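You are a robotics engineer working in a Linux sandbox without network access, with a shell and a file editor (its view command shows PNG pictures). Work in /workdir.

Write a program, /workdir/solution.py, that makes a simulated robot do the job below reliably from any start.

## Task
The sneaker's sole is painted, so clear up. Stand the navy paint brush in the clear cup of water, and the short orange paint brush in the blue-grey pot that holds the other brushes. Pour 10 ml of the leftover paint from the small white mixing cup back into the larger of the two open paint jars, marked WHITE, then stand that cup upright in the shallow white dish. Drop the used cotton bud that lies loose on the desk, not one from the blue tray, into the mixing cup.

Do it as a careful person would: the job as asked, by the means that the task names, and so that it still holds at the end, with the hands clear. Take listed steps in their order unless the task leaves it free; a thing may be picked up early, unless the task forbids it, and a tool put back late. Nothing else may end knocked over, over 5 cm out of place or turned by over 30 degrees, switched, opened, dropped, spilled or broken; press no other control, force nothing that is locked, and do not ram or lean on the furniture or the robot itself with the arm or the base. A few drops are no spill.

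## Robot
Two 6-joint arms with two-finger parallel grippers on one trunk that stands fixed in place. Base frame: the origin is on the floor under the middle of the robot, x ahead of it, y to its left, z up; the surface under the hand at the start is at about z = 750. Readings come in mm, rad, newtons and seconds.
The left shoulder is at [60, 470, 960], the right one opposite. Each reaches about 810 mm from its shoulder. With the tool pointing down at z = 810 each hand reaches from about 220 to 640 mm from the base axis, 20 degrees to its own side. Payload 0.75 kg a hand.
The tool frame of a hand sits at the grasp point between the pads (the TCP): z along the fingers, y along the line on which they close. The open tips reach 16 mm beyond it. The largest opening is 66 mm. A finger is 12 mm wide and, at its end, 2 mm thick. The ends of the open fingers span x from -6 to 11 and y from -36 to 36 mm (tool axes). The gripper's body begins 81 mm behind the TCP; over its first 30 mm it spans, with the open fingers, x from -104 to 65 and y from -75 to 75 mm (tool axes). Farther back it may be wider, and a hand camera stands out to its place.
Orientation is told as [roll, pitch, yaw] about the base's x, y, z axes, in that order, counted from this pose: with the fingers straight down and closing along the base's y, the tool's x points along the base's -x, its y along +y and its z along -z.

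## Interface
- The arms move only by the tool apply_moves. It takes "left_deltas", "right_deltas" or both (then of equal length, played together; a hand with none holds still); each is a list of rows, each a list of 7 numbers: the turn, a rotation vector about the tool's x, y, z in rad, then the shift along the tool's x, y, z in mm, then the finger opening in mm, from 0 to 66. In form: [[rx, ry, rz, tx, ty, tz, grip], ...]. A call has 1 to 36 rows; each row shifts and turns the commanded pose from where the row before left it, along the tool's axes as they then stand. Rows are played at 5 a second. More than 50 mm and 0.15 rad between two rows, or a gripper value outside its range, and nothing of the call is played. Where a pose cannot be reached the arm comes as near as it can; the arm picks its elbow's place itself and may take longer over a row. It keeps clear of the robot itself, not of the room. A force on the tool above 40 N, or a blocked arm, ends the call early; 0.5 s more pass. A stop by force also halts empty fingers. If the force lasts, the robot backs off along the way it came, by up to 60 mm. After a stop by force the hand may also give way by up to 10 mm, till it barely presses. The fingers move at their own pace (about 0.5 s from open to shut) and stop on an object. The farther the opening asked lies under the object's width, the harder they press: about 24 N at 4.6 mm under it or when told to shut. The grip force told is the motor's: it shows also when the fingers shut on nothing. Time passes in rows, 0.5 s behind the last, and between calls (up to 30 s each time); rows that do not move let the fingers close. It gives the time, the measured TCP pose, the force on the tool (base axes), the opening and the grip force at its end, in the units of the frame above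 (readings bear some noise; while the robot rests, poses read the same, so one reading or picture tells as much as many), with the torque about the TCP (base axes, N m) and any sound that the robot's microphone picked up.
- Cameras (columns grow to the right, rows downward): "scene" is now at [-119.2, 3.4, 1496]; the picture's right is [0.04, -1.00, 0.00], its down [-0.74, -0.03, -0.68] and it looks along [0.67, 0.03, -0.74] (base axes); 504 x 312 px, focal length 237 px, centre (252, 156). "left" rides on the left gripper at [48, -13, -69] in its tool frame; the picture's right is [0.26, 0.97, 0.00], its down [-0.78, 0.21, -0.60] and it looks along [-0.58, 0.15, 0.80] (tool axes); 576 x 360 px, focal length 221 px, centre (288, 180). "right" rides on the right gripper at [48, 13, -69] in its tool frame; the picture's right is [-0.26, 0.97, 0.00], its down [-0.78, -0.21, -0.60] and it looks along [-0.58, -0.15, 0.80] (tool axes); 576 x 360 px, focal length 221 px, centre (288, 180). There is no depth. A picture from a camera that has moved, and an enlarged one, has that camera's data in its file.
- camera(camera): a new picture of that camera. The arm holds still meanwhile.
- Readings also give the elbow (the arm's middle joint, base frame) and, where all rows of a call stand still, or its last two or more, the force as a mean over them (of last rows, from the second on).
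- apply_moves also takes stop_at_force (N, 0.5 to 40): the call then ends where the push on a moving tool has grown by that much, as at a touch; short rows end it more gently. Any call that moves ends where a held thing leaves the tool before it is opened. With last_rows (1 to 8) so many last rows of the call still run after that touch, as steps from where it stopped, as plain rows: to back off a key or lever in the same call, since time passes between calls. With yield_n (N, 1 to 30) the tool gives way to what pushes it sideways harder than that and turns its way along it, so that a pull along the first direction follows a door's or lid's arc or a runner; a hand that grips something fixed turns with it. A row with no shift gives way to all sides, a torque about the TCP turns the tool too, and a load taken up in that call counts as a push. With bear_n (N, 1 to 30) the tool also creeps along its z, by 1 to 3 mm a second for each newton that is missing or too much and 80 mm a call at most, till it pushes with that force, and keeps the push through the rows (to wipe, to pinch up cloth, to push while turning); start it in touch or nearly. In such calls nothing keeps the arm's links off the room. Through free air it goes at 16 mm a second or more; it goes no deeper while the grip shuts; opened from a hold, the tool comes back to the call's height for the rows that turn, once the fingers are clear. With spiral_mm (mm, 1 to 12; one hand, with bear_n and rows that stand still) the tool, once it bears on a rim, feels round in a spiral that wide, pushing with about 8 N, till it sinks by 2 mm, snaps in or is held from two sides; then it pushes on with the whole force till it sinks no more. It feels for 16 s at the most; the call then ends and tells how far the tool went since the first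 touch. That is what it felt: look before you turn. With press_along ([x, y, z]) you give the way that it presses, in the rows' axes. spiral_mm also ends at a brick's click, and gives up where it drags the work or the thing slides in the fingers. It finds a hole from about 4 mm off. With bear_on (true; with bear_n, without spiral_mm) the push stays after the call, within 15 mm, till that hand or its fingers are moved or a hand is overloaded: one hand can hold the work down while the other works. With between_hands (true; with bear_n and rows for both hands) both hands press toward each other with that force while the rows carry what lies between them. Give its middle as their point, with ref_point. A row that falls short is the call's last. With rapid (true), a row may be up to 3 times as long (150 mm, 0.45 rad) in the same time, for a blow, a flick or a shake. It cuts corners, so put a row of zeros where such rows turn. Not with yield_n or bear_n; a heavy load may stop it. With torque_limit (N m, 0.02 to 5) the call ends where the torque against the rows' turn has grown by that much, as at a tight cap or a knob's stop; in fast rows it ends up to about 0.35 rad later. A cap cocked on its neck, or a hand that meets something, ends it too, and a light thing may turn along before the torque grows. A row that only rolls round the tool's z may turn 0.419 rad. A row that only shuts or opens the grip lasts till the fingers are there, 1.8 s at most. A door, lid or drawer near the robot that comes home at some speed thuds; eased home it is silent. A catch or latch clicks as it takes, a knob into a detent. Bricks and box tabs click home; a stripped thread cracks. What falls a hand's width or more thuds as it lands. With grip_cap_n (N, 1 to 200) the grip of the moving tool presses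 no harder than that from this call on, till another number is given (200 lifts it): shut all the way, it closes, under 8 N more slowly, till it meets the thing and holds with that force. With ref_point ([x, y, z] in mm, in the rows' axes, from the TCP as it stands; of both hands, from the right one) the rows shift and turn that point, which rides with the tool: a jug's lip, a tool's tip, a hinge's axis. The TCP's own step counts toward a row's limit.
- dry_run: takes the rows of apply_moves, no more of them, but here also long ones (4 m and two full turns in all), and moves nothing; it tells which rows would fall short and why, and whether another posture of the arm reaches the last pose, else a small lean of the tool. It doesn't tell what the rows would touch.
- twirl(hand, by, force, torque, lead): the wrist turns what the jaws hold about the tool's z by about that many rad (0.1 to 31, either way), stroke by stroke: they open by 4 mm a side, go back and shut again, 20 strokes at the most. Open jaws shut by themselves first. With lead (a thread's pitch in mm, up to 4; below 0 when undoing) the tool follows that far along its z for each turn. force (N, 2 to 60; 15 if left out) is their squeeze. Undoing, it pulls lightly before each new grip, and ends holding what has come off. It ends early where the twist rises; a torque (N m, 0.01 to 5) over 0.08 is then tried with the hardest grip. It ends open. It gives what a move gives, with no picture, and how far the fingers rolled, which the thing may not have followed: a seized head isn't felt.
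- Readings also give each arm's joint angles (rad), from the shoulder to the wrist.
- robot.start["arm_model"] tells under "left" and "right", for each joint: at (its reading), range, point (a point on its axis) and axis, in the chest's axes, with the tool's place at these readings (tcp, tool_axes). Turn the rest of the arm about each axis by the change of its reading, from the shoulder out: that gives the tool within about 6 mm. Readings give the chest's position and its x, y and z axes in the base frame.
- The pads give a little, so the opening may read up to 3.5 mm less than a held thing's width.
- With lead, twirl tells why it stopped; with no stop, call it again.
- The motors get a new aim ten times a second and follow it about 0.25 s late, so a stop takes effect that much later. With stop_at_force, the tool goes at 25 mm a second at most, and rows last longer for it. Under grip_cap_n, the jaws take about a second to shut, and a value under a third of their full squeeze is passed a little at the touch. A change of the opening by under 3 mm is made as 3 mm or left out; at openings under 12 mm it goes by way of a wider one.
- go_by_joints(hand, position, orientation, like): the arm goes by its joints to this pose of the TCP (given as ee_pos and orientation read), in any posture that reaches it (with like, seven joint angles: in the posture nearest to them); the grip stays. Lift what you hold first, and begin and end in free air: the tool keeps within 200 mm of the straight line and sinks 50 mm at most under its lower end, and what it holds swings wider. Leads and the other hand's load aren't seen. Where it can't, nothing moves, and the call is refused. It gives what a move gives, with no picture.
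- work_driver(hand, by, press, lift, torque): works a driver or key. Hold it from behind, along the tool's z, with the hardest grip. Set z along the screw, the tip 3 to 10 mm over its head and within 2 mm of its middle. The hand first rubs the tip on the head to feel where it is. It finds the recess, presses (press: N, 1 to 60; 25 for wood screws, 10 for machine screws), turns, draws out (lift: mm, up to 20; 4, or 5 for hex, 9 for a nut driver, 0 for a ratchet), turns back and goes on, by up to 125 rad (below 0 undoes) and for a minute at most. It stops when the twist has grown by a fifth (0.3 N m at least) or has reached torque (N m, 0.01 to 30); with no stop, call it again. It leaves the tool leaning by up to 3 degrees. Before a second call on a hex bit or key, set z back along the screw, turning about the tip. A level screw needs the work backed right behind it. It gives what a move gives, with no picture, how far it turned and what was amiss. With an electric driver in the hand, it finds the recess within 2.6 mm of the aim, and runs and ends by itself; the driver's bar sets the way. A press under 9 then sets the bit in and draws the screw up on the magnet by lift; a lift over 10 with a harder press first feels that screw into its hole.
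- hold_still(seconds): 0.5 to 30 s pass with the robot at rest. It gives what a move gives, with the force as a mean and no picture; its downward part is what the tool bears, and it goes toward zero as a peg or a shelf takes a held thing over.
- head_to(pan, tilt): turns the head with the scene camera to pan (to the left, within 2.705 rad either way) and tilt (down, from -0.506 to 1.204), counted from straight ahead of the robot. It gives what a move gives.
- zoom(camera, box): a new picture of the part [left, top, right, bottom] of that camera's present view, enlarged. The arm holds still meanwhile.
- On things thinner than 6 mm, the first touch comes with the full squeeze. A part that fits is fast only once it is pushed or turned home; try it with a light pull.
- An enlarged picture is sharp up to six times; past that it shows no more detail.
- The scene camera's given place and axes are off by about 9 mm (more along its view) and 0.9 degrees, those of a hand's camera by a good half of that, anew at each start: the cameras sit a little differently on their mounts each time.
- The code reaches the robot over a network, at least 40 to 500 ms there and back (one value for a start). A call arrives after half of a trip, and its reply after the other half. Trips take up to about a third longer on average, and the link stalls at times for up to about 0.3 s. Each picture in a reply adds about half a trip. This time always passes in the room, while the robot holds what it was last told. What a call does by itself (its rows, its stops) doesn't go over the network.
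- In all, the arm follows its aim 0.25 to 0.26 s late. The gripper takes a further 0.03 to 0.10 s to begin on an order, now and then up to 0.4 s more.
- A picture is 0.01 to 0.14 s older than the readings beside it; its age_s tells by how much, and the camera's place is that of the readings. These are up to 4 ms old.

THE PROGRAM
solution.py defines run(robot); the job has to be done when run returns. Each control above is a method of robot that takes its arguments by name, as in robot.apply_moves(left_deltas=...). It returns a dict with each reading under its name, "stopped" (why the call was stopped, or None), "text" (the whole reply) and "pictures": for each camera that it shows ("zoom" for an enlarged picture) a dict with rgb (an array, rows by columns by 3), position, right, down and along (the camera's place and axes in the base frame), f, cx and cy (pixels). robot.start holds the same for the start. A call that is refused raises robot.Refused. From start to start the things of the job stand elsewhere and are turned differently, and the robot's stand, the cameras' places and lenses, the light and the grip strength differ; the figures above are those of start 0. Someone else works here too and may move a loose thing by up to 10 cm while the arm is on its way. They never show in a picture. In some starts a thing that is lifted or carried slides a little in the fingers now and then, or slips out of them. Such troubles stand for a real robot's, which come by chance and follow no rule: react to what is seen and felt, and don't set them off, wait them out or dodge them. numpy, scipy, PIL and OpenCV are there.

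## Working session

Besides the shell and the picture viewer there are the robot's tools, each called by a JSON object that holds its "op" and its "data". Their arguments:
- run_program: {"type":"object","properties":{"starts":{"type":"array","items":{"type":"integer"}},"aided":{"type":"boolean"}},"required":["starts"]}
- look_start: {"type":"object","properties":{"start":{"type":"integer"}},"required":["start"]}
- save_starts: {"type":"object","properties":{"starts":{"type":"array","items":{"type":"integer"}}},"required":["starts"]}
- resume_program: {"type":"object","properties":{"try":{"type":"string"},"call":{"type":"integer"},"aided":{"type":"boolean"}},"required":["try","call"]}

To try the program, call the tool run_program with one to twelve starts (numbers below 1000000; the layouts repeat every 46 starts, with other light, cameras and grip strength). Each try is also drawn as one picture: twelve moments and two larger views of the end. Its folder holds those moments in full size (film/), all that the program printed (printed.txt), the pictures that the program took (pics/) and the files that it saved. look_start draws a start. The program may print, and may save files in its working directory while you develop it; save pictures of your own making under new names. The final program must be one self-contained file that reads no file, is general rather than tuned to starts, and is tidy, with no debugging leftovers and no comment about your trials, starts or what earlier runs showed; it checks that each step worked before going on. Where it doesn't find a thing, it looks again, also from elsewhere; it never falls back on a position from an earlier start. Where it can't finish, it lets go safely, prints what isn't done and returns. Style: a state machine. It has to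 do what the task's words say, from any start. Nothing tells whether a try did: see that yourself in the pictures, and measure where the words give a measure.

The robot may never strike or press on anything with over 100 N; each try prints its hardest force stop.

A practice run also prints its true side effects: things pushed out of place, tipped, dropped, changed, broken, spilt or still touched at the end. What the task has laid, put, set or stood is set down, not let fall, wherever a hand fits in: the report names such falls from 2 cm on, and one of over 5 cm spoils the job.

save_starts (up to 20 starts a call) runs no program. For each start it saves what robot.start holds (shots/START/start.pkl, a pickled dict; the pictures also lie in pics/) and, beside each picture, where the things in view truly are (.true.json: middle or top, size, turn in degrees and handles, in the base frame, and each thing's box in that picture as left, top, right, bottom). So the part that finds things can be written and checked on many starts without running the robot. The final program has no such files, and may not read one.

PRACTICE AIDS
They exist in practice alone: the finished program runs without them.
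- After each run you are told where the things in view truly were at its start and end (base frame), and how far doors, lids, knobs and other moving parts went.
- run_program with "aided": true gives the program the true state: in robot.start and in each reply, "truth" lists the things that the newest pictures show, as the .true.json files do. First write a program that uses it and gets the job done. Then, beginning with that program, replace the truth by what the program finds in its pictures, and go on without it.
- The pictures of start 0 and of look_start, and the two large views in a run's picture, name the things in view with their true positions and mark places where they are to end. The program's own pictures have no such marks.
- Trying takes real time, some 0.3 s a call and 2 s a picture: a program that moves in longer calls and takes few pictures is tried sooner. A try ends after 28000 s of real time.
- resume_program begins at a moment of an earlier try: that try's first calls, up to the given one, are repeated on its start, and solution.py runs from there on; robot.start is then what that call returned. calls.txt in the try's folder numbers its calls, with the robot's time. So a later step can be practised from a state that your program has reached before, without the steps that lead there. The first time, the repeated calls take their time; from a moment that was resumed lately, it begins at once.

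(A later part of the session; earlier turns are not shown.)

View /workdir/runs/030_start69/film.png

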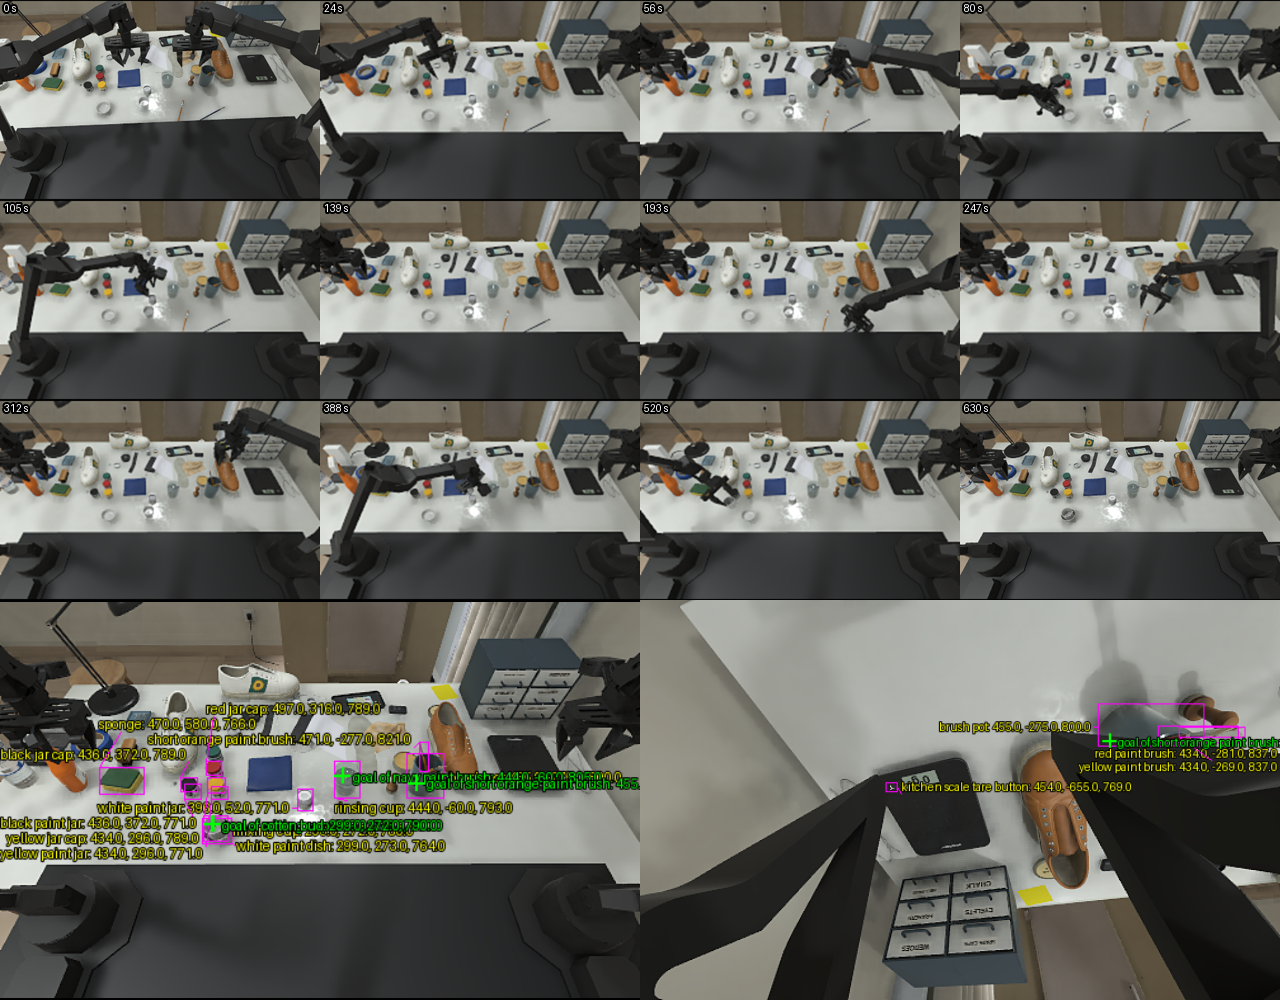

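View /workdir/tmp/a.png

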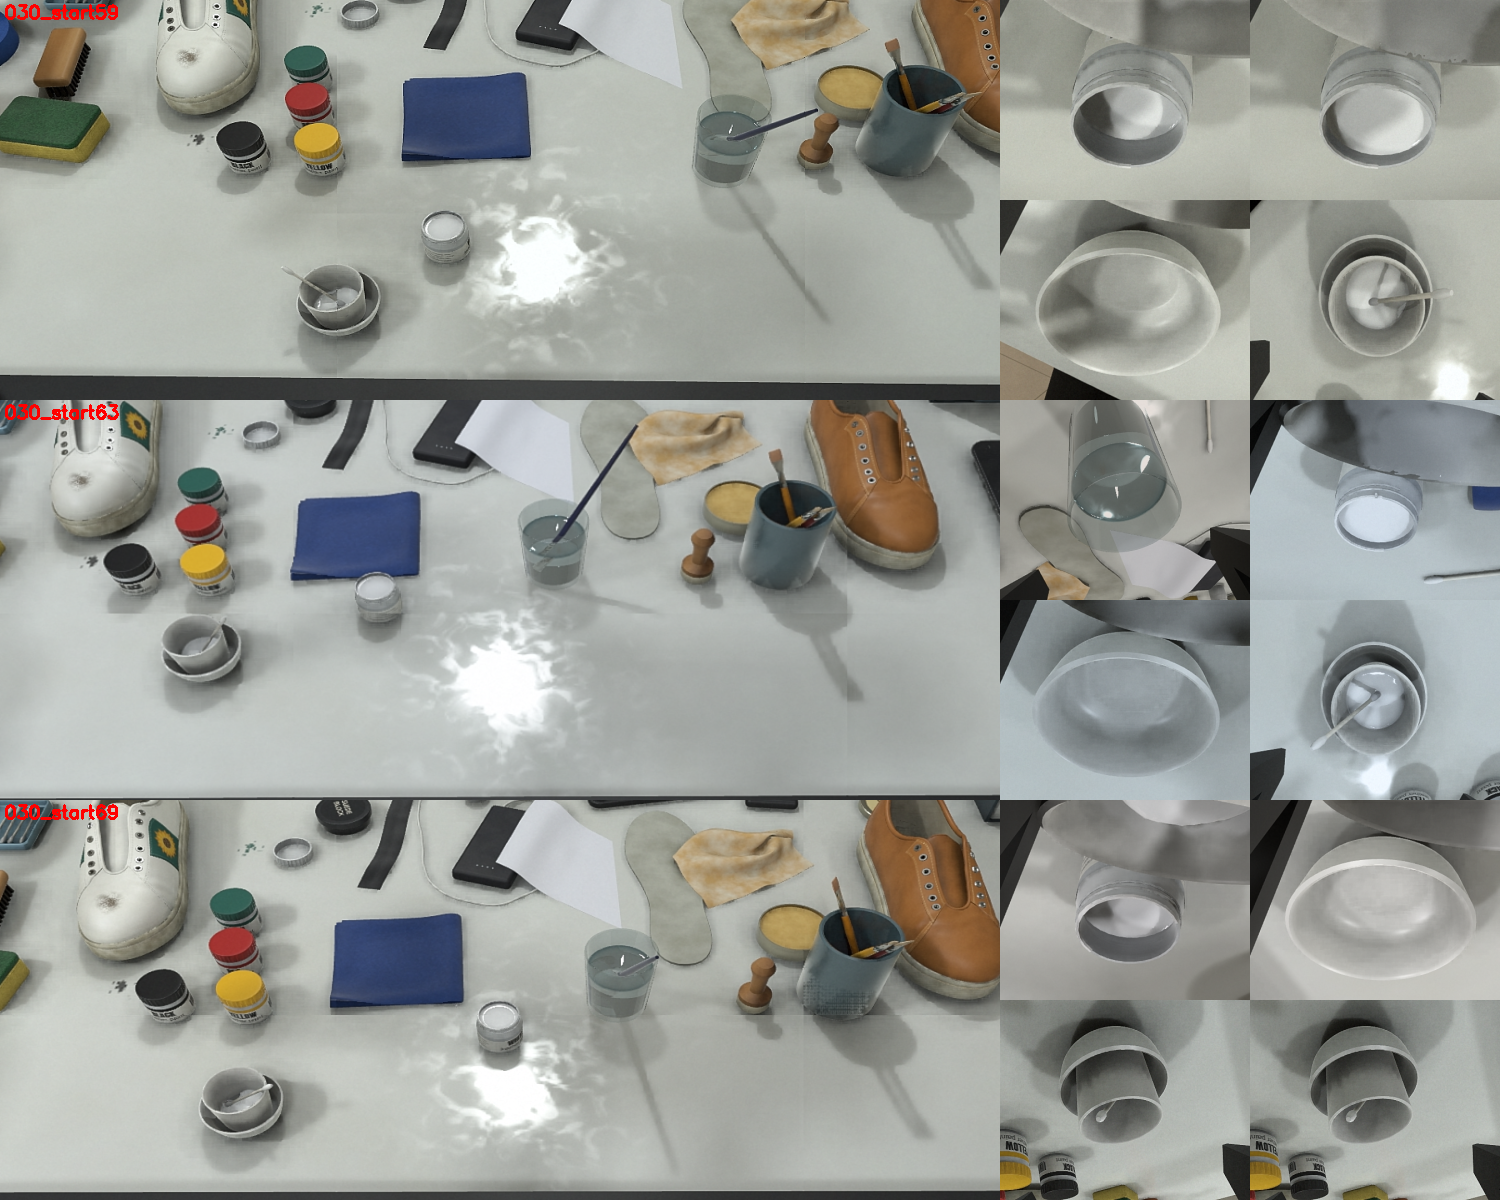

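```bash
cd /workdir && ./mk && ./py tmp/lint.py; awk 'length>120' solution.py; cat src/b_arm.py src/g_gauge.py src/d_survey.py
```

```text
once: []
unused top: []
attr never read []
undefined set()
# ---------------------------------------------------------------------------- motion

OPEN = 66.0
FRICTION_LAG = DEG * np.array([[-0.25, -0.65, -0.45, -0.2, -0.2, -0.2],   # reading minus command, rising
                               [0.25, 1.5, 0.5, 0.2, 0.2, 0.2]])          # the same, falling
LEARNING = np.array([0.3, 0.8, 0.5, 0.3, 0.3, 0.3])                       # share of a new lag that is taken over


class Arm:
    """Drives one arm to wanted joint readings, leading each joint by what its friction takes."""

    def __init__(self, robot, hand):
        self.robot, self.hand = robot, hand
        self.grip = OPEN
        self.lag = FRICTION_LAG.copy()
        self.falling = np.zeros(6, int)
        self.take(robot.start)
        self.aim = self.pose

    def take(self, reply):
        hand = self.hand
        axes = Rotation.from_euler("xyz", reply[hand + "_orientation"]).as_matrix() @ rot_y(np.pi)
        self.pose = frame(axes, reply[hand + "_ee_pos"])
        self.q = inverse(hand, self.pose)
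        self.force = np.array(reply[hand + "_contact_force"])
        self.width = reply[hand + "_grip_width"]

    def rest(self, seconds=0.5):
        self.take(self.robot.hold_still(seconds=seconds))

    def go_afresh(self, pose):
        """Goes to a pose that is given outright, after which the commanded pose is known exactly."""
        angles = Rotation.from_matrix(pose[:3, :3] @ rot_y(np.pi)).as_euler("xyz")
        self.take(self.robot.go_by_joints(hand=self.hand, position=pose[:3, 3].tolist(), orientation=angles.tolist(),
                                          like=np.insert(inverse(self.hand, pose), 2, 0).tolist()))
        self.aim = pose

    def send(self, rows, **options):
        reply = self.robot.apply_moves(**{self.hand + "_deltas": rows}, **options)
        self.take(reply)
        if reply["stopped"]:
            self.aim = self.pose
            raise Trouble(f"the {self.hand} arm was stopped: {reply['stopped']}")
        if "out of reach" in reply["text"]:
            self.go_afresh(self.pose)
            raise Trouble(f"the {self.hand} arm fell short of a pose")

    def play(self, aims, **options):
        """Sends the commanded poses as rows."""
        rows = []
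        for aim in aims:
            distance, angle = gap(self.aim, aim)
            count = int(max(distance / 48, angle / 0.145)) + 1
            for pose in between(self.aim, aim, np.arange(1, count + 1) / count):
                step = np.linalg.inv(self.aim) @ pose
                rows.append([*map(float, rotvec(step[:3, :3])), *map(float, step[:3, 3]), float(self.grip)])
                self.aim = pose
        for first in range(0, len(rows), 36):
            self.send(rows[first:first + 36], **options)

    def follow(self, path, slack=0.25 * DEG):
        """Moves through the joint readings in `path`, a row for each; no joint turns back for less than `slack`."""
        command, expected = inverse(self.hand, self.aim), self.q.copy()
        lag, joints, driven, aims = self.lag.copy(), np.arange(6), np.zeros(6, bool), []
        short = np.abs(np.array(path) - self.q).max(0) < 3 * DEG
        lag[self.falling[short], joints[short]] = self.trailing()[short]
        for q in path:
            falling = q < expected
            moves = np.abs(q - expected) > np.where(falling == self.falling, 0.1 * DEG, slack)
            self.falling[moves], expected[moves] = falling[moves], q[moves]
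            command[moves] = (q - lag[self.falling, joints])[moves]
            driven |= moves
            aims.append(forward(self.hand, command))
        self.play(aims)
        self.lag[self.falling, joints] += driven * LEARNING * (self.trailing() - self.lag[self.falling, joints])

    def trailing(self):
        """Each joint's reading less its command, as far as friction and weight can account for it."""
        usual = FRICTION_LAG[self.falling, range(6)]
        return np.clip(self.q - inverse(self.hand, self.aim), usual - 1.5 * DEG, usual + 1.5 * DEG)

    def settle(self, q, within):
        for _ in range(3):
            distance, angle = gap(self.pose, forward(self.hand, q))
            if distance < within and angle < within * 0.5 * DEG:
                return
            self.follow([q])

    def set_grip(self, opening, **options):
        self.grip = opening
        self.play([self.aim] * 3, **options)

    def touch_down(self):
        """Sinks in small steps till the desk holds the hand up, then takes the pressure off without lifting."""
        friction, pressed = max(self.force[2], 4), 0.0
        for _ in range(14):
            height = self.pose[2, 3]
            self.play([shifted(self.aim, -2 * UP)])
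            sunk = height - self.pose[2, 3]
            pressed = max(pressed + 2 - sunk, 0)
            if sunk < 0.5 and (self.force[2] > friction + 4.5 or pressed > 6.5):
                return self.play([shifted(self.aim, pressed * UP)])
        raise Trouble(f"the {self.hand} hand does not meet the desk")


def paced(hand, path, step):
    """Resamples a joint path into rows of at most `step` mm that start and end gently."""
    path = np.array(path)
    poses = [forward(hand, q) for q in path]
    lengths = [max(d, 300 * a, 1e-6) for d, a in itertools.starmap(gap, itertools.pairwise(poses))]
    reach = np.r_[0, np.cumsum(lengths)]
    count = int(reach[-1] / step) + (3 if reach[-1] > step / 2 else 1)
    speed = np.minimum(1, np.minimum(np.arange(1, count + 1), np.arange(count, 0, -1)) / 2.5)
    stops = np.cumsum(speed) / speed.sum() * reach[-1]
    return np.stack([np.interp(stops, reach, joint) for joint in path.T], 1)


# ---------------------------------------------------------------------------- close measurements

def contour(thing, eye):
    """Points on the edges that a stick or the cup shows to an eye, and the edges' directions; all in its own frame."""
    if isinstance(thing, Stick):
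        along = np.linspace(thing.tail + 1, thing.neck - 1, 50)
        across = unit(np.cross(AHEAD, eye - thing.axis(0)))
        side, ends = across * thing.widths(along)[:, None] / 2, thing.axis([thing.tail, thing.neck]).repeat(6, 0)
        return (np.vstack([thing.axis(along) + side, thing.axis(along) - side, ends]),
                np.repeat([AHEAD, across], [2 * len(along), len(ends)], 0))
    foot, taper = 21.1, 0.13
    graze = np.arccos((foot + taper * eye[2]) / np.hypot(*eye[:2]))
    circle, near = heading(np.arange(48) * np.pi / 24), heading(bearing(eye) + np.linspace(-0.9, 0.9, 24) * graze)
    sides = np.repeat(heading(bearing(eye) + np.array([graze, -graze])), 16, 0)
    heights = np.tile(np.linspace(3, 42, 16), 2)[:, None]
    return (np.vstack([thing.bore[-1][1] * circle + thing.height * UP, thing.girth * circle + thing.height * UP,
                       foot * near, (foot + taper * heights) * sides + heights * UP]),
            np.vstack([np.cross(UP, np.vstack([circle, circle, near])), taper * sides + UP]))


def fit_hold(views, thing, hold):
    """How clearly pictures that are posed in the tool frame show a held thing, and at which pose."""
    contours = [contour(thing, place(np.linalg.inv(hold), view.pose[:3, 3])) for view in views]
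    contours = [place(hold, np.stack([own, own + 0.2 * tangents])) for own, tangents in contours]
    scale, spread = np.r_[[1.5 * DEG] * 3, 1, 1, 1], np.array([2, 4, 2, 5, 2, 5])

    def evidence(changes, fields):
        """The votes of the edges and their weights, which are less where an edge points at the camera."""
        axes, votes, weights = rot(changes[:, :3] * scale[:3]).transpose(0, 2, 1), [], []
        for view, points, field in zip(views, contours, fields):
            (pixels, ahead), (depth, _) = view.project(points[:, None] @ axes + changes[:, None, 3:])
            seen = sample(view.clear, pixels, order=0, mode="constant") * (depth > 15)
            votes.append(edge_votes(field, pixels, ahead))
            weights.append(seen * np.minimum(1, np.linalg.norm(ahead - pixels, axis=-1) * depth / view.f / 0.17))
        return np.hstack(votes), np.hstack(weights)

    def score(changes, fields):
        votes, weights = evidence(changes, fields)
        surprise = np.log1p((changes / spread) ** 2) @ [3, 1, 3, 1, 3, 1]
        return ((votes - 0.15) * weights).mean(1) - 0.012 * surprise

    edges = [edge_field(view.log, 0.06) * view.clear for view in views]
    fields = [[blurred(field, blur) for field in edges] for blur in (3, 2, 1)]
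    trials = np.column_stack(combinations(0, np.arange(-24, 25, 2), 0, np.arange(-12, 13, 3), 0, np.arange(-12, 13, 3)))
    change = best_climb(score, trials * 1.0, fields, (1.0, 0.5, 0.15), 3)[1]
    votes, weights = evidence(change[None], fields[-1])
    return (votes * weights).sum() / (weights.sum() + 3), frame(rot(change[:3] * scale[:3]), change[3:]) @ hold


def leaning_sticks(view, desk, vessel, thing, end):
    """How clearly a picture that is posed in a vessel's frame shows sticks of this kind which lean in it
    with that end down, and the balls round each; best first."""
    (floor, narrow), (rim, wide) = vessel.bore[0], vessel.bore[-1]
    top, across, share = combinations(np.arange(0, 360, 3) * DEG, np.arange(-80, 81, 8) * DEG, (1.0, 0.6))
    feet = (floor + 2) * UP - (share * (narrow - 3))[:, None] * heading(top + across)
    ways = unit(rim * UP + (wide - thing.level) * heading(top) - feet)
    along = np.linspace(thing.tail, thing.neck, 30)
    points = feet[:, None] + (thing.length / 2 - end * along)[:, None] * ways[:, None]
    pixels, depth = view.project(points)
    scale, ahead = view.f / depth, view.project(points + ways[:, None])[0] - pixels + 1e-9
    image = cv2.GaussianBlur(view.channel(thing.colour), (0, 0), thing.thick / 8 * np.median(scale))
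    side = unit(ahead)[..., ::-1] * [1, -1] * ((thing.widths(along) / 2 + 2) * scale)[..., None]
    ridge = sample(image, pixels) - np.maximum(sample(image, pixels + side), sample(image, pixels - side))
    votes = np.tanh(ridge.clip(0) / clear_contrast(thing))
    votes *= HAS_COLOUR[thing.colour](*(sample(view.log[..., k], pixels) - desk[k] for k in range(3)))
    seen = view.sees(points) & (points[..., 2] > 0.55 * rim) & through_opening(view, points, rim * UP, wide - 2)
    weights = seen * np.linalg.norm(ahead, axis=-1) / scale
    scores, found = (votes * weights).sum(1) / (weights.sum(1) + 2) - 0.15 * (1 - share), []
    for index in np.argsort(-scores)[:300]:
        if all(np.linalg.norm(pixels[index, 15] - pixels[other, 15]) > 9 * scale[index, 15] for other in found):
            found.append(index)
    return [(scores[index], rod(feet[index], feet[index] + thing.length * ways[index], 5)) for index in found[:3]]


def through_opening(view, points, middle, radius):
    """Whether the camera sees these points above a round opening, or through it."""
    sight = view.pose[:3, 3] - points
    at_rim = points + sight * (middle[2] - points[..., 2:]) / sight[..., 2:]
    return (points[..., 2] > middle[2]) | (np.linalg.norm(at_rim - middle, axis=-1) < radius)


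def paint_height(views, vessel):
    """The height at which the paint meets a vessel's wall, from pictures that are posed in the vessel's frame."""
    (rim, wide), around = vessel.bore[-1], heading(np.arange(120) * 3 * DEG)
    heights, scores = np.arange(vessel.bore[0][0] - 8, rim - 3, 0.1), 0
    weights = [1.01 - unit(view.pose[:3, 3] - rim * UP)[2] ** 2 for view in views]   # from above, heights look alike
    for view, weight in zip(views, weights):
        gray = cv2.GaussianBlur(view.log.mean(2), (0, 0), 0.7)

        def brighter_inside(points):
            inner, outer = (sample(gray, view.project(points + way * around)[0]) for way in (-0.2, 0.2))
            return np.tanh((inner - outer) / 0.04) * view.sees(points)

        x, y, less = combinations(np.arange(-2, 2.1, 0.2), np.arange(-2, 2.1, 0.2), (0.1, 0.35))
        middles = np.column_stack([x, y, np.full(len(x), rim)])
        middle = middles[brighter_inside(middles[:, None] + (wide - less)[:, None, None] * around).sum(1).argmin()]
        radii = vessel.inner_radius(heights) + np.array([[-0.3], [0], [0.3]])
        points = middle + np.outer(heights - rim, UP)[:, None] + radii[..., None, None] * around
        scores += weight * (brighter_inside(points) * through_opening(view, points, middle, wide - 0.7)).mean(2).max(0)
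    scores = gaussian_filter1d(scores / sum(weights), 1.5)
    if scores.max() < 0.08:
        raise Trouble(f"the paint's edge in the {vessel.name} does not show")
    return heights[scores.argmax()]
# ---------------------------------------------------------------------------- self-calibration

def camera_mount(hand):
    """Where a hand's camera should sit in the tool frame."""
    side = SIDE[hand]
    right, along = unit(np.array([0.2563 * side, 0.9666, 0])), unit(np.array([-0.5769, 0.1529 * side, 0.8024]))
    return frame(np.column_stack([right, np.cross(along, right), along]), [47.8, -12.6 * side, -69.0])


def finger_corners(opening, side):
    """Corners of a convex body round the end of one finger, in the tool frame."""
    inner = opening / 2
    return np.array([[x * half, side * (inner + y * thick), z]
                     for z, half, thick in ((16, 7, 2), (-20, 18, 22), (-55, 24, 45)) for x in (-1, 1) for y in (0, 1)])


@dataclass
class Shot:
    """What the pictures from one posture of an arm, or from the head, showed."""
    hand: str
    told: np.ndarray     # the arm's joint readings, or the head camera's given pose
    slots: np.ndarray    # the unknowns that the camera's pose depends on
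    traces: list         # of (slots of a thing's state, Trace)


class Survey:
    """Least-squares estimate of the joints' and cameras' errors and of where the things are."""

    def __init__(self):
        self.x, self.guess, self.sigma = np.zeros(0), np.zeros(0), np.zeros(0)
        self.shots, self.marks, self.tips = [], {}, {}
        self.head = self.unknowns([0.6 * DEG] * 3 + [6, 6, 8])
        self.joints = {hand: self.unknowns([3 * DEG] * 6) for hand in SIDE}
        self.mounts = {hand: self.unknowns([0.35 * DEG] * 3 + [3.5, 3.5, 7]) for hand in SIDE}
        self.latest = {hand: self.unknowns([1e-6] * 6) for hand in SIDE}

    def fork(self):
        """A copy on which to try further shots."""
        other = copy.copy(self)
        other.x, other.shots, other.latest = self.x.copy(), list(self.shots), dict(self.latest)
        return other

    def unknowns(self, sigmas, guess=0.0):
        values = guess + np.zeros(len(sigmas))
        self.x, self.guess, self.sigma = np.r_[self.x, values], np.r_[self.guess, values], np.r_[self.sigma, sigmas]
        return np.arange(len(self.x) - len(sigmas), len(self.x))

    def mark(self, thing, state):
        """Enters a thing at a new place; what was seen of it at its old place stays valid."""
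        self.marks[thing] = self.unknowns([30, 30, 0.3 if isinstance(thing, Stick) else 1e-6], state)

    def state(self, thing):
        return self.x[self.marks[thing]]

    def spot(self, thing, height=0.0):
        return np.r_[self.state(thing)[:2], DESK + height]

    def around(self, thing, view):
        """A picture posed in a thing's own frame."""
        return view.posed(np.linalg.inv(lying_at(self.state(thing))) @ view.pose)

    def offsets(self, hand):
        """True joint angles less their readings, as near the posture of the last picture."""
        return self.x[self.joints[hand]] + self.x[self.latest[hand]]

    def mount(self, hand):
        error = self.x[self.mounts[hand]]
        return camera_mount(hand) @ frame(rot(error[:3]), error[3:])

    def new_shot(self, hand, told):
        if hand in SIDE:
            self.latest[hand] = self.unknowns(POSTURE_SIGMA)
            slots = np.r_[self.joints[hand], self.latest[hand], self.mounts[hand]]
        else:
            slots = self.head
        self.shots.append(Shot(hand, told, slots, []))
        return self.shots[-1]

    def camera(self, shot):
        """A shot's camera pose, and the twist (turn, shift) that each of its unknowns causes."""
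        values = self.x[shot.slots]
        if shot.hand in SIDE:
            tool, axes, points = chain(shot.hand, shot.told + values[:6] + values[6:12])
            pose, twists = tool @ self.mount(shot.hand), [np.hstack([axes, np.cross(points, axes)])] * 2
        else:
            pose, twists = shot.told @ frame(rot(values[:3]), values[3:]), []
        return pose, np.vstack([*twists, own_twists(pose)])

    def equations(self):
        """Yields slots, Jacobian, residuals and their covariance for each observation."""
        for shot in self.shots:
            pose, twists = self.camera(shot)
            for slots, seen in shot.traces:
                lying = lying_at(self.x[slots])
                points = place(lying, seen.points)
                errors, pull, depth = line_errors(pose, points, seen.normals, seen.offsets)
                jacobian = np.column_stack([-np.hstack([np.cross(points, pull), pull]) @ twists.T, pull[:, :2],
                                            np.cross(points - lying[:3, 3], pull)[:, 2]])
                shared = np.column_stack([np.ones(len(errors)), seen.normals]) * np.hypot(0.25 / depth, 0.5e-3)[:, None]
                yield (np.r_[shot.slots, slots], jacobian, errors,
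                       np.diag(seen.sigmas ** 2 + errors ** 2 / 4) + shared @ shared.T)
        for hand, seen in self.tips.items():
            pose = self.mount(hand)
            errors, pull, _ = line_errors(pose, seen.points, seen.normals, seen.offsets)
            jacobian = -np.hstack([np.cross(seen.points, pull), pull]) @ own_twists(pose).T
            yield self.mounts[hand], jacobian, errors, np.diag(seen.sigmas ** 2 + errors ** 2 / 4)

    def solve(self, rounds=3):
        for _ in range(rounds):
            matrix, slope = np.diag(self.sigma ** -2), (self.x - self.guess) / self.sigma ** 2
            for slots, jacobian, errors, covariance in self.equations():
                weighted = np.linalg.solve(covariance, jacobian).T
                matrix[np.ix_(slots, slots)] += weighted @ jacobian
                slope[slots] += weighted @ errors
            scale = self.sigma
            self.x = self.x - scale * np.linalg.solve(matrix * np.outer(scale, scale), slope * scale)

    def take_tips(self, hand, views):
        """Measures the open fingertips, the only part that stays dark in all of these pictures."""
        brightest = np.max([view.rgb for view in views], (0, 3)).astype(np.float32)
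        view = views[0].posed(camera_mount(hand))
        corners, offsets = np.array([[TIP[0], -TIP[1], TIP[2]], TIP]), []
        for corner in corners:
            expected, ahead = view.project([corner, corner + UP])[0]
            pixels = expected + np.stack(np.meshgrid(*[np.arange(-36, 36, 0.25)] * 2), -1)
            values = sample(brightest, pixels)
            dark, bright = np.percentile(values, [3, 70])
            parts = label(values < 0.75 * dark + 0.25 * bright)[0]
            finger = binary_dilation(parts == np.bincount(parts[parts > 0]).argmax(), iterations=8)
            inside = pixels[finger & (values < 0.55 * dark + 0.45 * bright)]
            offsets.extend((inside[np.argmax(inside @ (ahead - expected))] - view.centre) / view.f)
        self.tips[hand] = Trace(np.repeat(corners, 2, 0), np.tile(np.eye(2), (2, 1)), np.array(offsets),
                                np.full(4, 1.0 / view.f), 1.0, 1.0, 0.0)

    def align(self, shot, view, span):
        """Turns the posture of a shot about the TCP, by up to `span`, till the things' edges fit."""
        outlines = [(lying_at(self.state(thing)), *thing.outline()[:2]) for thing in self.landmarks()]
        points = np.vstack([place(pose, own) for pose, own, _ in outlines])
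        ahead = np.vstack([place(pose, own + 0.2 * np.cross(UP, across)) for pose, own, across in outlines])
        pixels, depth = view.project(points)
        near = (np.abs(pixels - view.centre) < view.centre + span * view.f * 2).all(1) & (depth > 30) & (depth < 650)
        if near.sum() < 20:
            return
        points, tangents = points[near], (view.project(ahead[near])[0] - pixels[near]) @ [1, 1j]
        wanted = -np.conj(tangents / np.abs(tangents)) ** 2
        field = edge_field(view.log.min(2), 0.06) * view.clear
        tool = view.pose @ np.linalg.inv(self.mount(shot.hand))

        def fit(changes, image):
            """Scores rows of turn and shift, both scaled to about a pixel."""
            axes = rot(changes[:, :3] / 300 @ tool[:3, :3].T)
            moved = (points - tool[:3, 3] - changes[:, None, 3:]) @ axes + tool[:3, 3]
            votes = sample(image, view.project(moved)[0], mode="constant") * wanted
            return votes.real.sum(1) - 3 * (changes[:, :3] ** 2).sum(1) / (300 * span) ** 2 \
                - (changes[:, 3:] ** 2).sum(1) * (0.5 / (100 * span)) ** 2

        reach = np.arange(-int(300 * span / 4), int(300 * span / 4) + 1) * 4.0
        trials = np.column_stack(combinations(reach, reach, reach[len(reach) // 2 % 2::2], 0, 0, 0))
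        change = best_climb(fit, trials, [blurred(field, blur) for blur in (2, 2, 1)], (3, 1.5, 0.7), 9)[1]
        better = shifted(turned(tool, tool[:3, :3] @ change[:3] / 300, tool[:3, 3]), change[3:])
        self.x[shot.slots[6:12]] = inverse(shot.hand, better) - shot.told - self.x[shot.slots[:6]]

    def landmarks(self):
        return [thing for thing in self.marks if thing is not BUD]

    def absorb(self, shot, views, things, reach=4.0, target=None):
        """Traces these things, where they are near and seen from above, and refits; tells how well each showed.

        The `target` is sought farther off, and gets a new place if it has been nudged.
        """
        for reach in (reach, 2.5):
            pose, best = self.camera(shot)[0], {}
            for view, thing in itertools.product(views, [thing for thing in self.marks if thing in (*things, target)]):
                view.pose, sight = pose, pose[:3, 3] - self.spot(thing, thing.level)
                if thing is target or np.linalg.norm(sight) < min(3 * view.f, sight[2] / np.sin(22 * DEG)):
                    seen = trace(view, thing, lying_at(self.state(thing)), reach * (2 if thing is target else 1))
                    if thing not in best or seen.quality * seen.shown > best[thing].quality * best[thing].shown:
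                        best[thing] = seen
            if target and best[target].clear and best[target].shift > 6:
                self.mark(target, self.state(target))
            shot.traces = [(self.marks[thing], seen) for thing, seen in best.items() if seen.clear]
            self.solve()
        for view in views:
            view.pose = self.camera(shot)[0]
        return best


POSTURE_SIGMA = DEG * np.array([0.15, 0.25, 0.25, 0.25, 0.25, 0.25])
TIP = np.array([8.3, 33.3, 16.0])


def own_twists(pose):
    """Twists of turns about, then shifts along, a pose's own axes."""
    axes = pose[:3, :3].T
    return np.block([[axes, np.cross(pose[:3, 3], axes)], [np.zeros((3, 3)), axes]])


def line_errors(camera, points, normals, offsets):
    """How far points project from their lines in the picture, the gradient of that, and their depth."""
    local = (points - camera[:3, 3]) @ camera[:3, :3]
    across = (normals * local[:, :2]).sum(1) / local[:, 2]
    pull = np.column_stack([normals, -across]) / local[:, 2:]
    return across - offsets, pull @ camera[:3, :3].T, local[:, 2]
```

```bash
cd /workdir && cat src/c_vision.py
```

```text
# ---------------------------------------------------------------------------- the things

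@dataclass(frozen=True)
class Round:
    """A thing that is known by a level circle: a bright rim `band` wide, or a dark disc if that is 0."""
    name: str
    radius: float
    level: float
    band: float
    colour: str
    girth: float
    height: float
    bore: tuple = ()   # heights and inner radii, from the floor to the rim

    def inner_radius(self, height):
        return np.interp(height, *zip(*self.bore))

    def volume(self, low, high):
        """The ml that fit in between two heights."""
        return np.pi * (self.inner_radius(np.linspace(low, high, 20)) ** 2).mean() * (high - low) / 1000

    def outline(self):
        """Points on the circle, the direction across it and the width of the band there."""
        across = heading(np.arange(32) * np.pi / 16)
        return self.radius * across + self.level * UP, across, np.full(32, self.band)


@dataclass(frozen=True)
class Stick:
    """A long thing lying along its own x, known by its shaft from `tail` to `neck`."""
    name: str
    length: float
    tail: float
    neck: float
    thick: float
    colour: str

    @property
    def level(self):
        return self.thick / 2

    def axis(self, along):
        return np.multiply.outer(along, AHEAD) + self.level * UP

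    def widths(self, along):
        if self.colour == "white":
            return np.where(np.abs(along) > 25, self.thick, 2.6)
        share = (along - self.tail) / (self.neck - self.tail)
        return np.interp(share, [0, 0.4, 0.75, 1], [3.6, 6.0, self.thick, 6.0])

    def outline(self):
        """Points along the shaft and, unless it is as pale as the desk, at its ends, where the band's width is 0."""
        along, ends = np.linspace(self.tail + 5, self.neck - 5, 24), 4 * (self.colour != "white")
        points = self.axis(np.r_[along, [self.tail] * ends, [self.neck] * ends]) - 0.5 * UP
        across = np.array([[0.0, 1, 0]] * 24 + [[-1, 0, 0]] * ends + [[1, 0, 0]] * ends)
        return points, across, np.r_[self.widths(along), np.zeros(2 * ends)]


CUP = Round("mixing cup", 26.3, 45.3, 1.4, "white", 27, 45.3, ((2, 19.6), (21.3, 21.7), (45.3, 25.7)))
JAR = Round("white paint jar", 18.75, 42.3, 1.8, "white", 21, 42.3, ((31.3, 19.9), (31.7, 18.3), (42.3, 18.1)))
DISH = Round("white dish", 34.8, 29, 2.2, "white", 36, 29, ((7.5, 20), (29, 33.7)))
CUP_IN_DISH = Round("cup in the dish", 26.3, 52.8, 1.4, "white", 36, 52.8, ((9.5, 19.6), (28.8, 21.7), (52.8, 25.7)))
GLASS = Round("cup of water", 30.2, 59, 0, "water", 34, 85, ((5, 26), (85, 32.3)))
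POT = Round("brush pot", 33.5, 100, 0, "slate", 38, 100, ((5, 31), (100, 33.5)))
CAPS = [Round(colour + " jar", 21.0, 44.2, 0, colour, 22, 45) for colour in ("yellow", "red", "green")]
NAVY = Stick("navy brush", 200, -100, 57.5, 7, "navy")
ORANGE = Stick("orange brush", 150, -75, 32.5, 7, "orange")
OTHER_BRUSH = Stick("brush in the pot", 190, -95, 45, 7, "warm")
BUD = Stick("cotton bud", 72, -35.5, 35.5, 5, "white")

HAS_COLOUR = {  # tests on the logarithm of red, green and blue against the desk's
    "white": lambda r, g, b: (g > -0.6) & (abs(r - g) < 0.07) & (abs(b - g) < 0.14),
    "water": lambda r, g, b: (-1.0 < g) & (g < -0.15) & (0.04 < g - r) & (g - r < 0.4) & (abs(b - g) < 0.12),
    "slate": lambda r, g, b: (g < -0.9) & (-0.1 < b - r) & (b - r < 0.7),
    "yellow": lambda r, g, b: (g > -0.6) & (g - b > 0.6),
    "red": lambda r, g, b: (r - g > 0.6) & (abs(g - b) < 0.4),
    "green": lambda r, g, b: (g - r > 0.35) & (g > b),
    "navy": lambda r, g, b: (g < -0.15) & (b > g),
    "orange": lambda r, g, b: (r - b > 0.8) & (r - g > 0.27 * (r - b)) & (r - g < 0.6 * (r - b)),
    "warm": lambda r, g, b: r - b > 0.4,
}
CHANNEL = {  # weights of those logarithms under which a shaft or rim stands out, or a disc is dark
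    "white": (0.33, 0.34, 0.33), "water": (0.6, 0.4, 0), "slate": (0.2, 0.4, 0.4), "yellow": (0, 0, 1),
    "red": (0, 0.5, 0.5), "green": (1, 0, 0), "navy": (-0.5, -0.5, 0), "orange": (0.5, 0, -1),
    "warm": (1, 0, -1),
}


def clear_contrast(thing):
    """The step in its channel that counts as a clear edge of this thing."""
    return {"white": 0.035, "water": 0.05}.get(thing.colour, 0.15)


# ---------------------------------------------------------------------------- pictures

class View:
    """A picture with its camera's pose (right, down, along) and a mask of what is not hidden."""

    def __init__(self, picture):
        self.rgb = np.asarray(picture["rgb"])
        self.f, self.centre = picture["f"], np.array([picture["cx"], picture["cy"]], float)
        self.pose = frame(np.column_stack([picture[k] for k in ("right", "down", "along")]), picture["position"])
        self.log = np.log(self.rgb.astype(np.float32) + 10)
        self.clear = np.ones(self.rgb.shape[:2], np.uint8)

    def posed(self, pose):
        """The same picture with the camera's pose given in another frame."""
        other = copy.copy(self)
        other.pose = pose
        return other

    def project(self, points):
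        """Pixel and depth of points in the base frame."""
        local = (np.asarray(points, float) - self.pose[:3, 3]) @ self.pose[:3, :3]
        depth = np.maximum(local[..., 2], 1.0)
        return self.centre + self.f * local[..., :2] / depth[..., None], depth

    def hide(self, points, margin):
        """Masks the convex body with these corners."""
        pixels, depth = self.project(points)
        polygon = cv2.convexHull(np.clip(pixels[depth > 1], -2e4, 2e4).astype(np.int32))
        if polygon is not None:
            cv2.fillConvexPoly(self.clear, polygon, 0)
            cv2.polylines(self.clear, [polygon], True, 0, int(2 * margin * self.f / depth.max()) + 1)

    def sees(self, points):
        pixels, depth = self.project(points)
        return (sample(self.clear, pixels, order=0, mode="constant") > 0) & (depth > 1)

    def channel(self, colour):
        return self.log @ np.float32(CHANNEL[colour])

    def flatten(self, image, grid):
        """The picture as it lies on a grid's plane, and where it is known."""
        to_camera = np.linalg.inv(self.pose) @ grid.to_base
        lens = np.array([[self.f, 0, self.centre[0] - 0.5], [0, self.f, self.centre[1] - 0.5], [0, 0, 1]])
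        warp, flags = lens @ to_camera[:3], cv2.INTER_LINEAR | cv2.WARP_INVERSE_MAP
        flat = cv2.warpPerspective(image, warp, grid.size, flags=flags, borderMode=cv2.BORDER_REPLICATE)
        known = cv2.warpPerspective(self.clear, warp, grid.size, flags=cv2.WARP_INVERSE_MAP) > 0
        columns, rows = np.arange(grid.size[0]), np.arange(grid.size[1])[:, None]
        return flat, known & (warp[2, 0] * columns + warp[2, 1] * rows + warp[2, 2] > 1)

    def desk_colour(self, area):
        flat, known = self.flatten(self.log, Grid(area.middle, DESK, area.half, 4))
        colours = flat[known] if known.sum() > 20 else self.log.reshape(-1, 3)
        order = np.argsort(colours.min(1))
        return np.median(colours[order[len(order) // 2:len(order) * 5 // 6]], 0)


class Grid:
    """Pixels `step` mm apart on a level plane; the columns run along `yaw`."""

    def __init__(self, middle, z, half, step, yaw=0.0):
        self.size = tuple(2 * int(h / step) + 1 for h in half)
        axes = rot_z(yaw)[:, :2] * step
        corner = np.r_[middle[:2], z] - axes @ (np.array(self.size) // 2)
        self.to_base = np.vstack([np.column_stack([axes, corner]), [0, 0, 1]])

    def point(self, row, column):
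        return (np.stack([column, row, np.ones_like(row)], -1) @ self.to_base.T)[..., :3]


@dataclass
class Area:
    middle: np.ndarray
    half: tuple

    def corners(self, height):
        ways = np.column_stack(combinations((1, -1), (1, -1), (0, 1)))
        return np.r_[self.middle[:2], DESK] + ways * [*self.half, height]

    def holds(self, points):
        return (np.abs(points[..., :2] - self.middle[:2]) <= self.half).all(-1)


WORK_AREA = Area(np.array([430.0, -20.0]), (235, 540))


def sample(image, pixels, order=1, mode="nearest"):
    return map_coordinates(image, [pixels[..., 1] - 0.5, pixels[..., 0] - 0.5], order=order, mode=mode)


def edge_field(image, contrast):
    """Edges as complex numbers: twice the gradient's angle, and a length that levels off at 1."""
    smooth = cv2.GaussianBlur(image, (0, 0), 0.7)
    slope = np.atleast_3d(cv2.Sobel(smooth, cv2.CV_32F, 1, 0) + 1j * cv2.Sobel(smooth, cv2.CV_32F, 0, 1)) / 8
    return (slope ** 2).mean(2) / ((np.abs(slope) ** 2).mean(2) + (contrast / 2) ** 2)


def blurred(field, blur):
    return cv2.GaussianBlur(field.real, (0, 0), blur) + 1j * cv2.GaussianBlur(field.imag, (0, 0), blur)


def edge_votes(field, pixels, ahead):
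    """How well the edges at these pixels run toward the pixels `ahead`, from -1 to 1."""
    way = (ahead - pixels) @ [1, 1j] + 1e-9
    return -(sample(field, pixels, mode="constant") * np.conj(way) / way).real


CLIMB_STEPS = np.array([np.zeros(6)] + [sign * row for sign in (1, -1) for row in [
    *np.eye(6), *(np.eye(6)[i] + way * np.eye(6)[j] for i in range(3) for j in range(3, 6) for way in (1, -1))]])


def best_climb(score, trials, fields, strides, apart):
    """The best score and change (turn, shift) that is reached uphill from the best few trials, field by field."""
    scores = np.concatenate([score(part, fields[0]) for part in np.array_split(trials, len(trials) // 500 + 1)])
    starts, results = [], []
    for trial in trials[np.argsort(-scores)[:200]]:
        if len(starts) < 6 and all(np.abs(trial - other).max() > apart for other in starts):
            starts.append(trial)
    for change in starts:
        for field, stride in zip(fields, strides):
            for _ in range(15):
                values = score(change + stride * CLIMB_STEPS, field)
                change = change + stride * CLIMB_STEPS[values.argmax()]
                if values.argmax() == 0:
                    break
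        results.append((values.max(), change))
    return max(results, key=lambda result: result[0])


def peaks(score, count, spacing):
    """Row and column of the best local maxima."""
    rows, columns = np.nonzero(score >= np.maximum(cv2.dilate(score, np.ones((spacing, spacing))), 1e-3))
    best = np.argsort(-score[rows, columns])[:count]
    return list(zip(rows[best], columns[best]))


def lying_at(state):
    """The frame(s) of a thing that is at x, y and turned by yaw."""
    return frame(rot_z(state[..., 2]), state * [1, 1, 0] + DESK * UP)


@dataclass
class Trace:
    """Where a picture shows a thing's outline: for each point found, a line through the picture."""
    points: np.ndarray    # in the thing's own frame
    normals: np.ndarray   # across the outline in the picture
    offsets: np.ndarray   # of that line from the picture's centre, in focal lengths
    sigmas: np.ndarray
    shown: float          # share of the outline that is in view
    quality: float        # how clearly that share shows, 0 to 1
    shift: float          # mm between the outline and where it was expected

    @property
    def clear(self):
        return self.quality > 0.7 and self.shown > 0.3

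    @property
    def missing(self):
        return self.quality < 0.7 and self.shown > 0.3


def trace(view, thing, pose, reach):
    """Follows a thing's outline in the picture, up to `reach` mm from where `pose` puts it."""
    own, across, widths = thing.outline()
    shown = view.sees(place(pose, own))
    if isinstance(thing, Round) and thing in CAPS:   # only against the desk is a cap's edge clear
        shown &= (across @ pose[:3, :3].T) @ unit(pose[:3, 3] + thing.level * UP - view.pose[:3, 3]) > -0.05
    if shown.sum() < 8:
        return Trace(own[:0], np.zeros((0, 2)), np.zeros(0), np.zeros(0), shown.mean(), 0.0, 0.0)
    own, across, widths = own[shown], across[shown], widths[shown]
    points = place(pose, own)
    pixels, depth = view.project(points)
    scale = view.f / depth
    tangents = unit(view.project(place(pose, own + 0.2 * np.cross(UP, across)))[0] - pixels)
    outward = view.project(place(pose, own + across))[0] - pixels
    normals = tangents[:, ::-1] * [1, -1]
    normals *= np.sign((normals * outward).sum(1))[:, None]
    is_stick = isinstance(thing, Stick)
    half = np.maximum(0.9, widths / 2 * (scale if is_stick else (normals * outward).sum(1)))
    pitch = max(0.5, np.median(scale) * np.clip(reach / 25, 1 / 6, 1 / 3))
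    farthest = int(reach * np.median(scale) / pitch)
    steps = np.arange(-farthest - farthest // 3 - 5, farthest + farthest // 3 + 6) * pitch
    spread = np.where(widths > 0, 1.0, 0.3 if is_stick else 1.0) * np.maximum(scale, 1)
    image = view.channel(thing.colour)

    def slopes(aside):
        spots = pixels[:, None] + (steps + aside[:, None])[..., None] * normals[:, None]
        profile = np.mean([sample(image, spots + (k * spread[:, None] * tangents)[:, None])
                           for k in (-1.4, -0.7, 0, 0.7, 1.4)], 0)
        return 3 * gaussian_filter1d(profile, 1.5, order=1, mode="nearest")

    rising, falling = slopes(-half * (widths > 0)), -slopes(half * (widths > 0))
    band = rising + falling
    if not is_stick:   # a rim that is wide enough to show both edges may be darker than what lies beside it
        either = np.maximum(rising, -0.6 * rising) + np.maximum(falling, -0.6 * falling)
        band = np.where(half[:, None] > 1.2, either, band)
    response = np.where((widths > 0)[:, None], band / 2, falling if is_stick else rising) / clear_contrast(thing)
    clarity = np.tanh(cv2.dilate(response, np.ones((1, 3))).clip(0))
    bulge = own[:, 0] * (normals @ normals[0]) * (widths > 0) if is_stick else np.ones(len(own))
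    whole, third = np.arange(-farthest, farthest + 1), np.arange(-(farthest // 3), farthest // 3 + 1)
    shifts = np.column_stack(combinations(whole, whole, third))   # in the picture, and a turn or a change of size
    lengths = np.linalg.norm(shifts * [1, 1, 3], axis=1)
    shifts, lengths = shifts[lengths <= farthest], lengths[lengths <= farthest]
    bins = np.rint(shifts @ np.vstack([normals.T, bulge / (np.abs(bulge).max() + 1e-9)])).astype(int) + len(steps) // 2
    rows = np.arange(len(own))
    best = ((clarity + 0.3 * np.tanh(response / 2))[rows, bins].mean(1) - 1e-3 * lengths).argmax()
    window = bins[best][:, None] + np.arange(-3, 4)
    top = window[rows, response[rows[:, None], window].argmax(1)]
    before, peak, after = (response[rows, top + k] for k in (-1, 0, 1))
    good = (peak > 0.4) & (peak >= before) & (peak >= after)
    moved = steps[top] + pitch * (before - after) / np.minimum(2 * (before - 2 * peak + after), -1e-9)
    offsets = (((pixels - view.centre) * normals).sum(1) + moved) / view.f
    sigmas = np.hypot(0.5 / view.f, 0.4 / depth) * np.where(is_stick & (widths == 0), 2.5, 1)
    return Trace(own[good], normals[good], offsets[good], sigmas[good], shown.mean(),
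                 clarity[rows, bins[best]].mean(), lengths[best] * pitch / np.median(scale))


def find_round(view, thing, area):
    """Places that show this round thing's circle and colour."""
    grid = Grid(area.middle, DESK + thing.level, np.add(area.half, thing.radius), 1.0)
    flat, known = view.flatten(view.log, grid)
    field = edge_field(flat @ np.float32(CHANNEL[thing.colour]), clear_contrast(thing)) * known
    span = np.arange(-int(thing.radius) - 3, int(thing.radius) + 4)
    spots = span + 1j * span[:, None]
    ring = np.exp(-0.5 * (np.abs(spots) - thing.radius) ** 2)
    ring = ring / ring.sum() * np.exp(2j * np.angle(spots))
    score = sum(cv2.filter2D(np.float32(part(field)), -1, np.float32(part(ring)), borderType=cv2.BORDER_CONSTANT)
                for part in (np.real, np.imag))
    desk, inside = view.desk_colour(area), spots[np.abs(spots) < 0.8 * thing.radius]
    found = []
    for row, column in peaks(score, 25, 9):
        middle = grid.point(row, column)
        if area.holds(middle):
            rows = np.clip(row + inside.imag.astype(int), 0, flat.shape[0] - 1)
            columns = np.clip(column + inside.real.astype(int), 0, flat.shape[1] - 1)
            disc = flat[rows, columns][known[rows, columns]]
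            if len(disc) > len(inside) / 2 and HAS_COLOUR[thing.colour](*(np.median(disc, 0) - desk)):
                found.append((score[row, column], np.r_[middle[:2], 0.0]))
    if thing is JAR:   # its lid shows the same ring, but no wall under it
        edges = blurred(edge_field(view.log, 0.06), 1)
        for index, (score, state) in enumerate(found):
            around = heading(bearing(view.pose[:2, 3] - state[:2]) + np.linspace(-1.3, 1.3, 16))
            foot = place(lying_at(state), 20.5 * np.stack([around, around + 0.01 * np.cross(UP, around)]))
            found[index] = (score + edge_votes(edges, *view.project(foot)[0]).mean(), state)
    return sorted(found, key=lambda candidate: -candidate[0])


def find_lines(area, level, step, turn, reach, rate):
    """The best lines in an area, as (score, state); `rate(grid)` scores those along a grid's rows."""
    found = []
    for yaw in np.arange(0, np.pi, turn):
        grid = Grid(area.middle, DESK + level, np.abs(rot_z(yaw)[:2, :2]) @ area.half + reach, step, yaw)
        score = rate(grid)
        found += [(score[peak], np.r_[grid.point(*peak)[:2], yaw]) for peak in peaks(score, 6, 15)]
    apart = []
    for score, state in sorted(found, key=lambda candidate: -candidate[0]):
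        if area.holds(state) and all(np.linalg.norm(state[:2] - other[:2]) > 30 for _, other in apart):
            apart.append((score, state))
    return apart


def beside(image, rows, columns=0):
    """The image moved by so many rows and columns, one way and the other."""
    return [np.roll(image, (way * rows, way * columns), (0, 1)) for way in (1, -1)]


def ridges(image, rows, slack=0.0):
    """How much brighter each pixel is than both of those so many rows away."""
    above, below = (image - other for other in beside(image, rows))
    return np.minimum((above + below) / 2, 3 * np.minimum(above, below) + slack)


def find_bud(view, area):
    """Places on the bare desk that show a fine line with a bright bulb at each end."""
    tint = view.log - view.desk_colour(area)
    image = np.dstack([view.channel("white"), np.float32((np.ptp(tint, axis=2) < 0.25) & (tint.min(2) > -0.8))])

    def rate(grid):
        flat, known = view.flatten(image, grid)
        gray = cv2.GaussianBlur(flat[..., 0], (0, 0), 2.5, sigmaY=0.5)
        bright = cv2.dilate(np.tanh(ridges(gray, 4, 0.03) / 0.1), np.ones((3, 1)))
        fine = cv2.dilate(np.tanh((2 * gray - sum(beside(gray, 2))) / 0.12), np.ones((3, 1)))
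        line, bare = cv2.blur(fine, (65, 1)), cv2.blur(flat[..., 1] * known, (81, 13))
        around = np.maximum(*beside(cv2.blur(fine, (15, 1)), 0, 47)) + np.maximum(*beside(line, 10))
        return ((np.minimum(*beside(bright, 0, 29)) + line) / 2 - 0.35 * around) * np.clip(4 * bare - 3, 0, 1)

    return [(score, state) for score, state in find_lines(area, BUD.level, 1.0, 4 * DEG, 55, rate) if score > 0.5]


def find_brush(view, thing, area):
    """Places that show a handle of this brush's colour."""
    image = view.channel(thing.colour)
    if thing is NAVY:   # closes the gloss along the handle
        image = cv2.morphologyEx(image, cv2.MORPH_CLOSE, np.ones((3, 3)))

    def rate(grid):
        flat, known = view.flatten(image, grid)
        ridge = ridges(cv2.GaussianBlur(flat, (0, 0), 2.5, sigmaY=0.6), 4)
        return cv2.blur(np.clip(ridge / 0.5, -0.3, 1) * known, (int((thing.neck - thing.tail) / 1.5), 1))

    lines = find_lines(area, thing.level, 1.5, 2 * DEG, thing.length / 2, rate)
    return [(score, brush_state(view, image, thing, line)) for score, line in lines[:2]]


def brush_state(view, image, thing, line):
    """Finds from its taper where along this line a brush's handle lies, and which way round."""
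    flat, known = view.flatten(image, Grid(line, DESK + thing.level, (170, 8), 0.5, line[2]))
    ground = np.minimum(flat[0], flat[-1])
    depth = np.median((flat - ground).max(0)[260:420])
    widths = 0.5 * np.clip(2 * (flat - ground) / max(depth, 0.1) - 0.5, 0, 1).sum(0)
    usable = known.all(0) & (np.maximum(flat[0], flat[-1]) < np.median(ground) + depth / 2)
    along, best = np.linspace(-170, 170, len(widths)), (np.inf, 0, 0)
    for way, shift in itertools.product((1, -1), np.arange(-80.0, 81)):
        own = way * (along - shift)
        expected = np.where((own > thing.tail) & (own < thing.neck), thing.widths(own), 0)
        errors = np.abs(widths - expected)
        errors = np.where((own > thing.neck) & (own < thing.length / 2), np.abs(widths - 2) / 2, errors)
        best = min(best, (errors[usable].sum(), way, shift))
    _, way, shift = best
    return np.r_[line[:2] + shift * heading(line[2])[:2], line[2] + (way < 0) * np.pi]


def find(view, thing, area):
    """Places in the area where the picture may show the thing, as (score, state), best first."""
    if thing is BUD:
        return find_bud(view, area)
    return (find_round if isinstance(thing, Round) else find_brush)(view, thing, area)
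```

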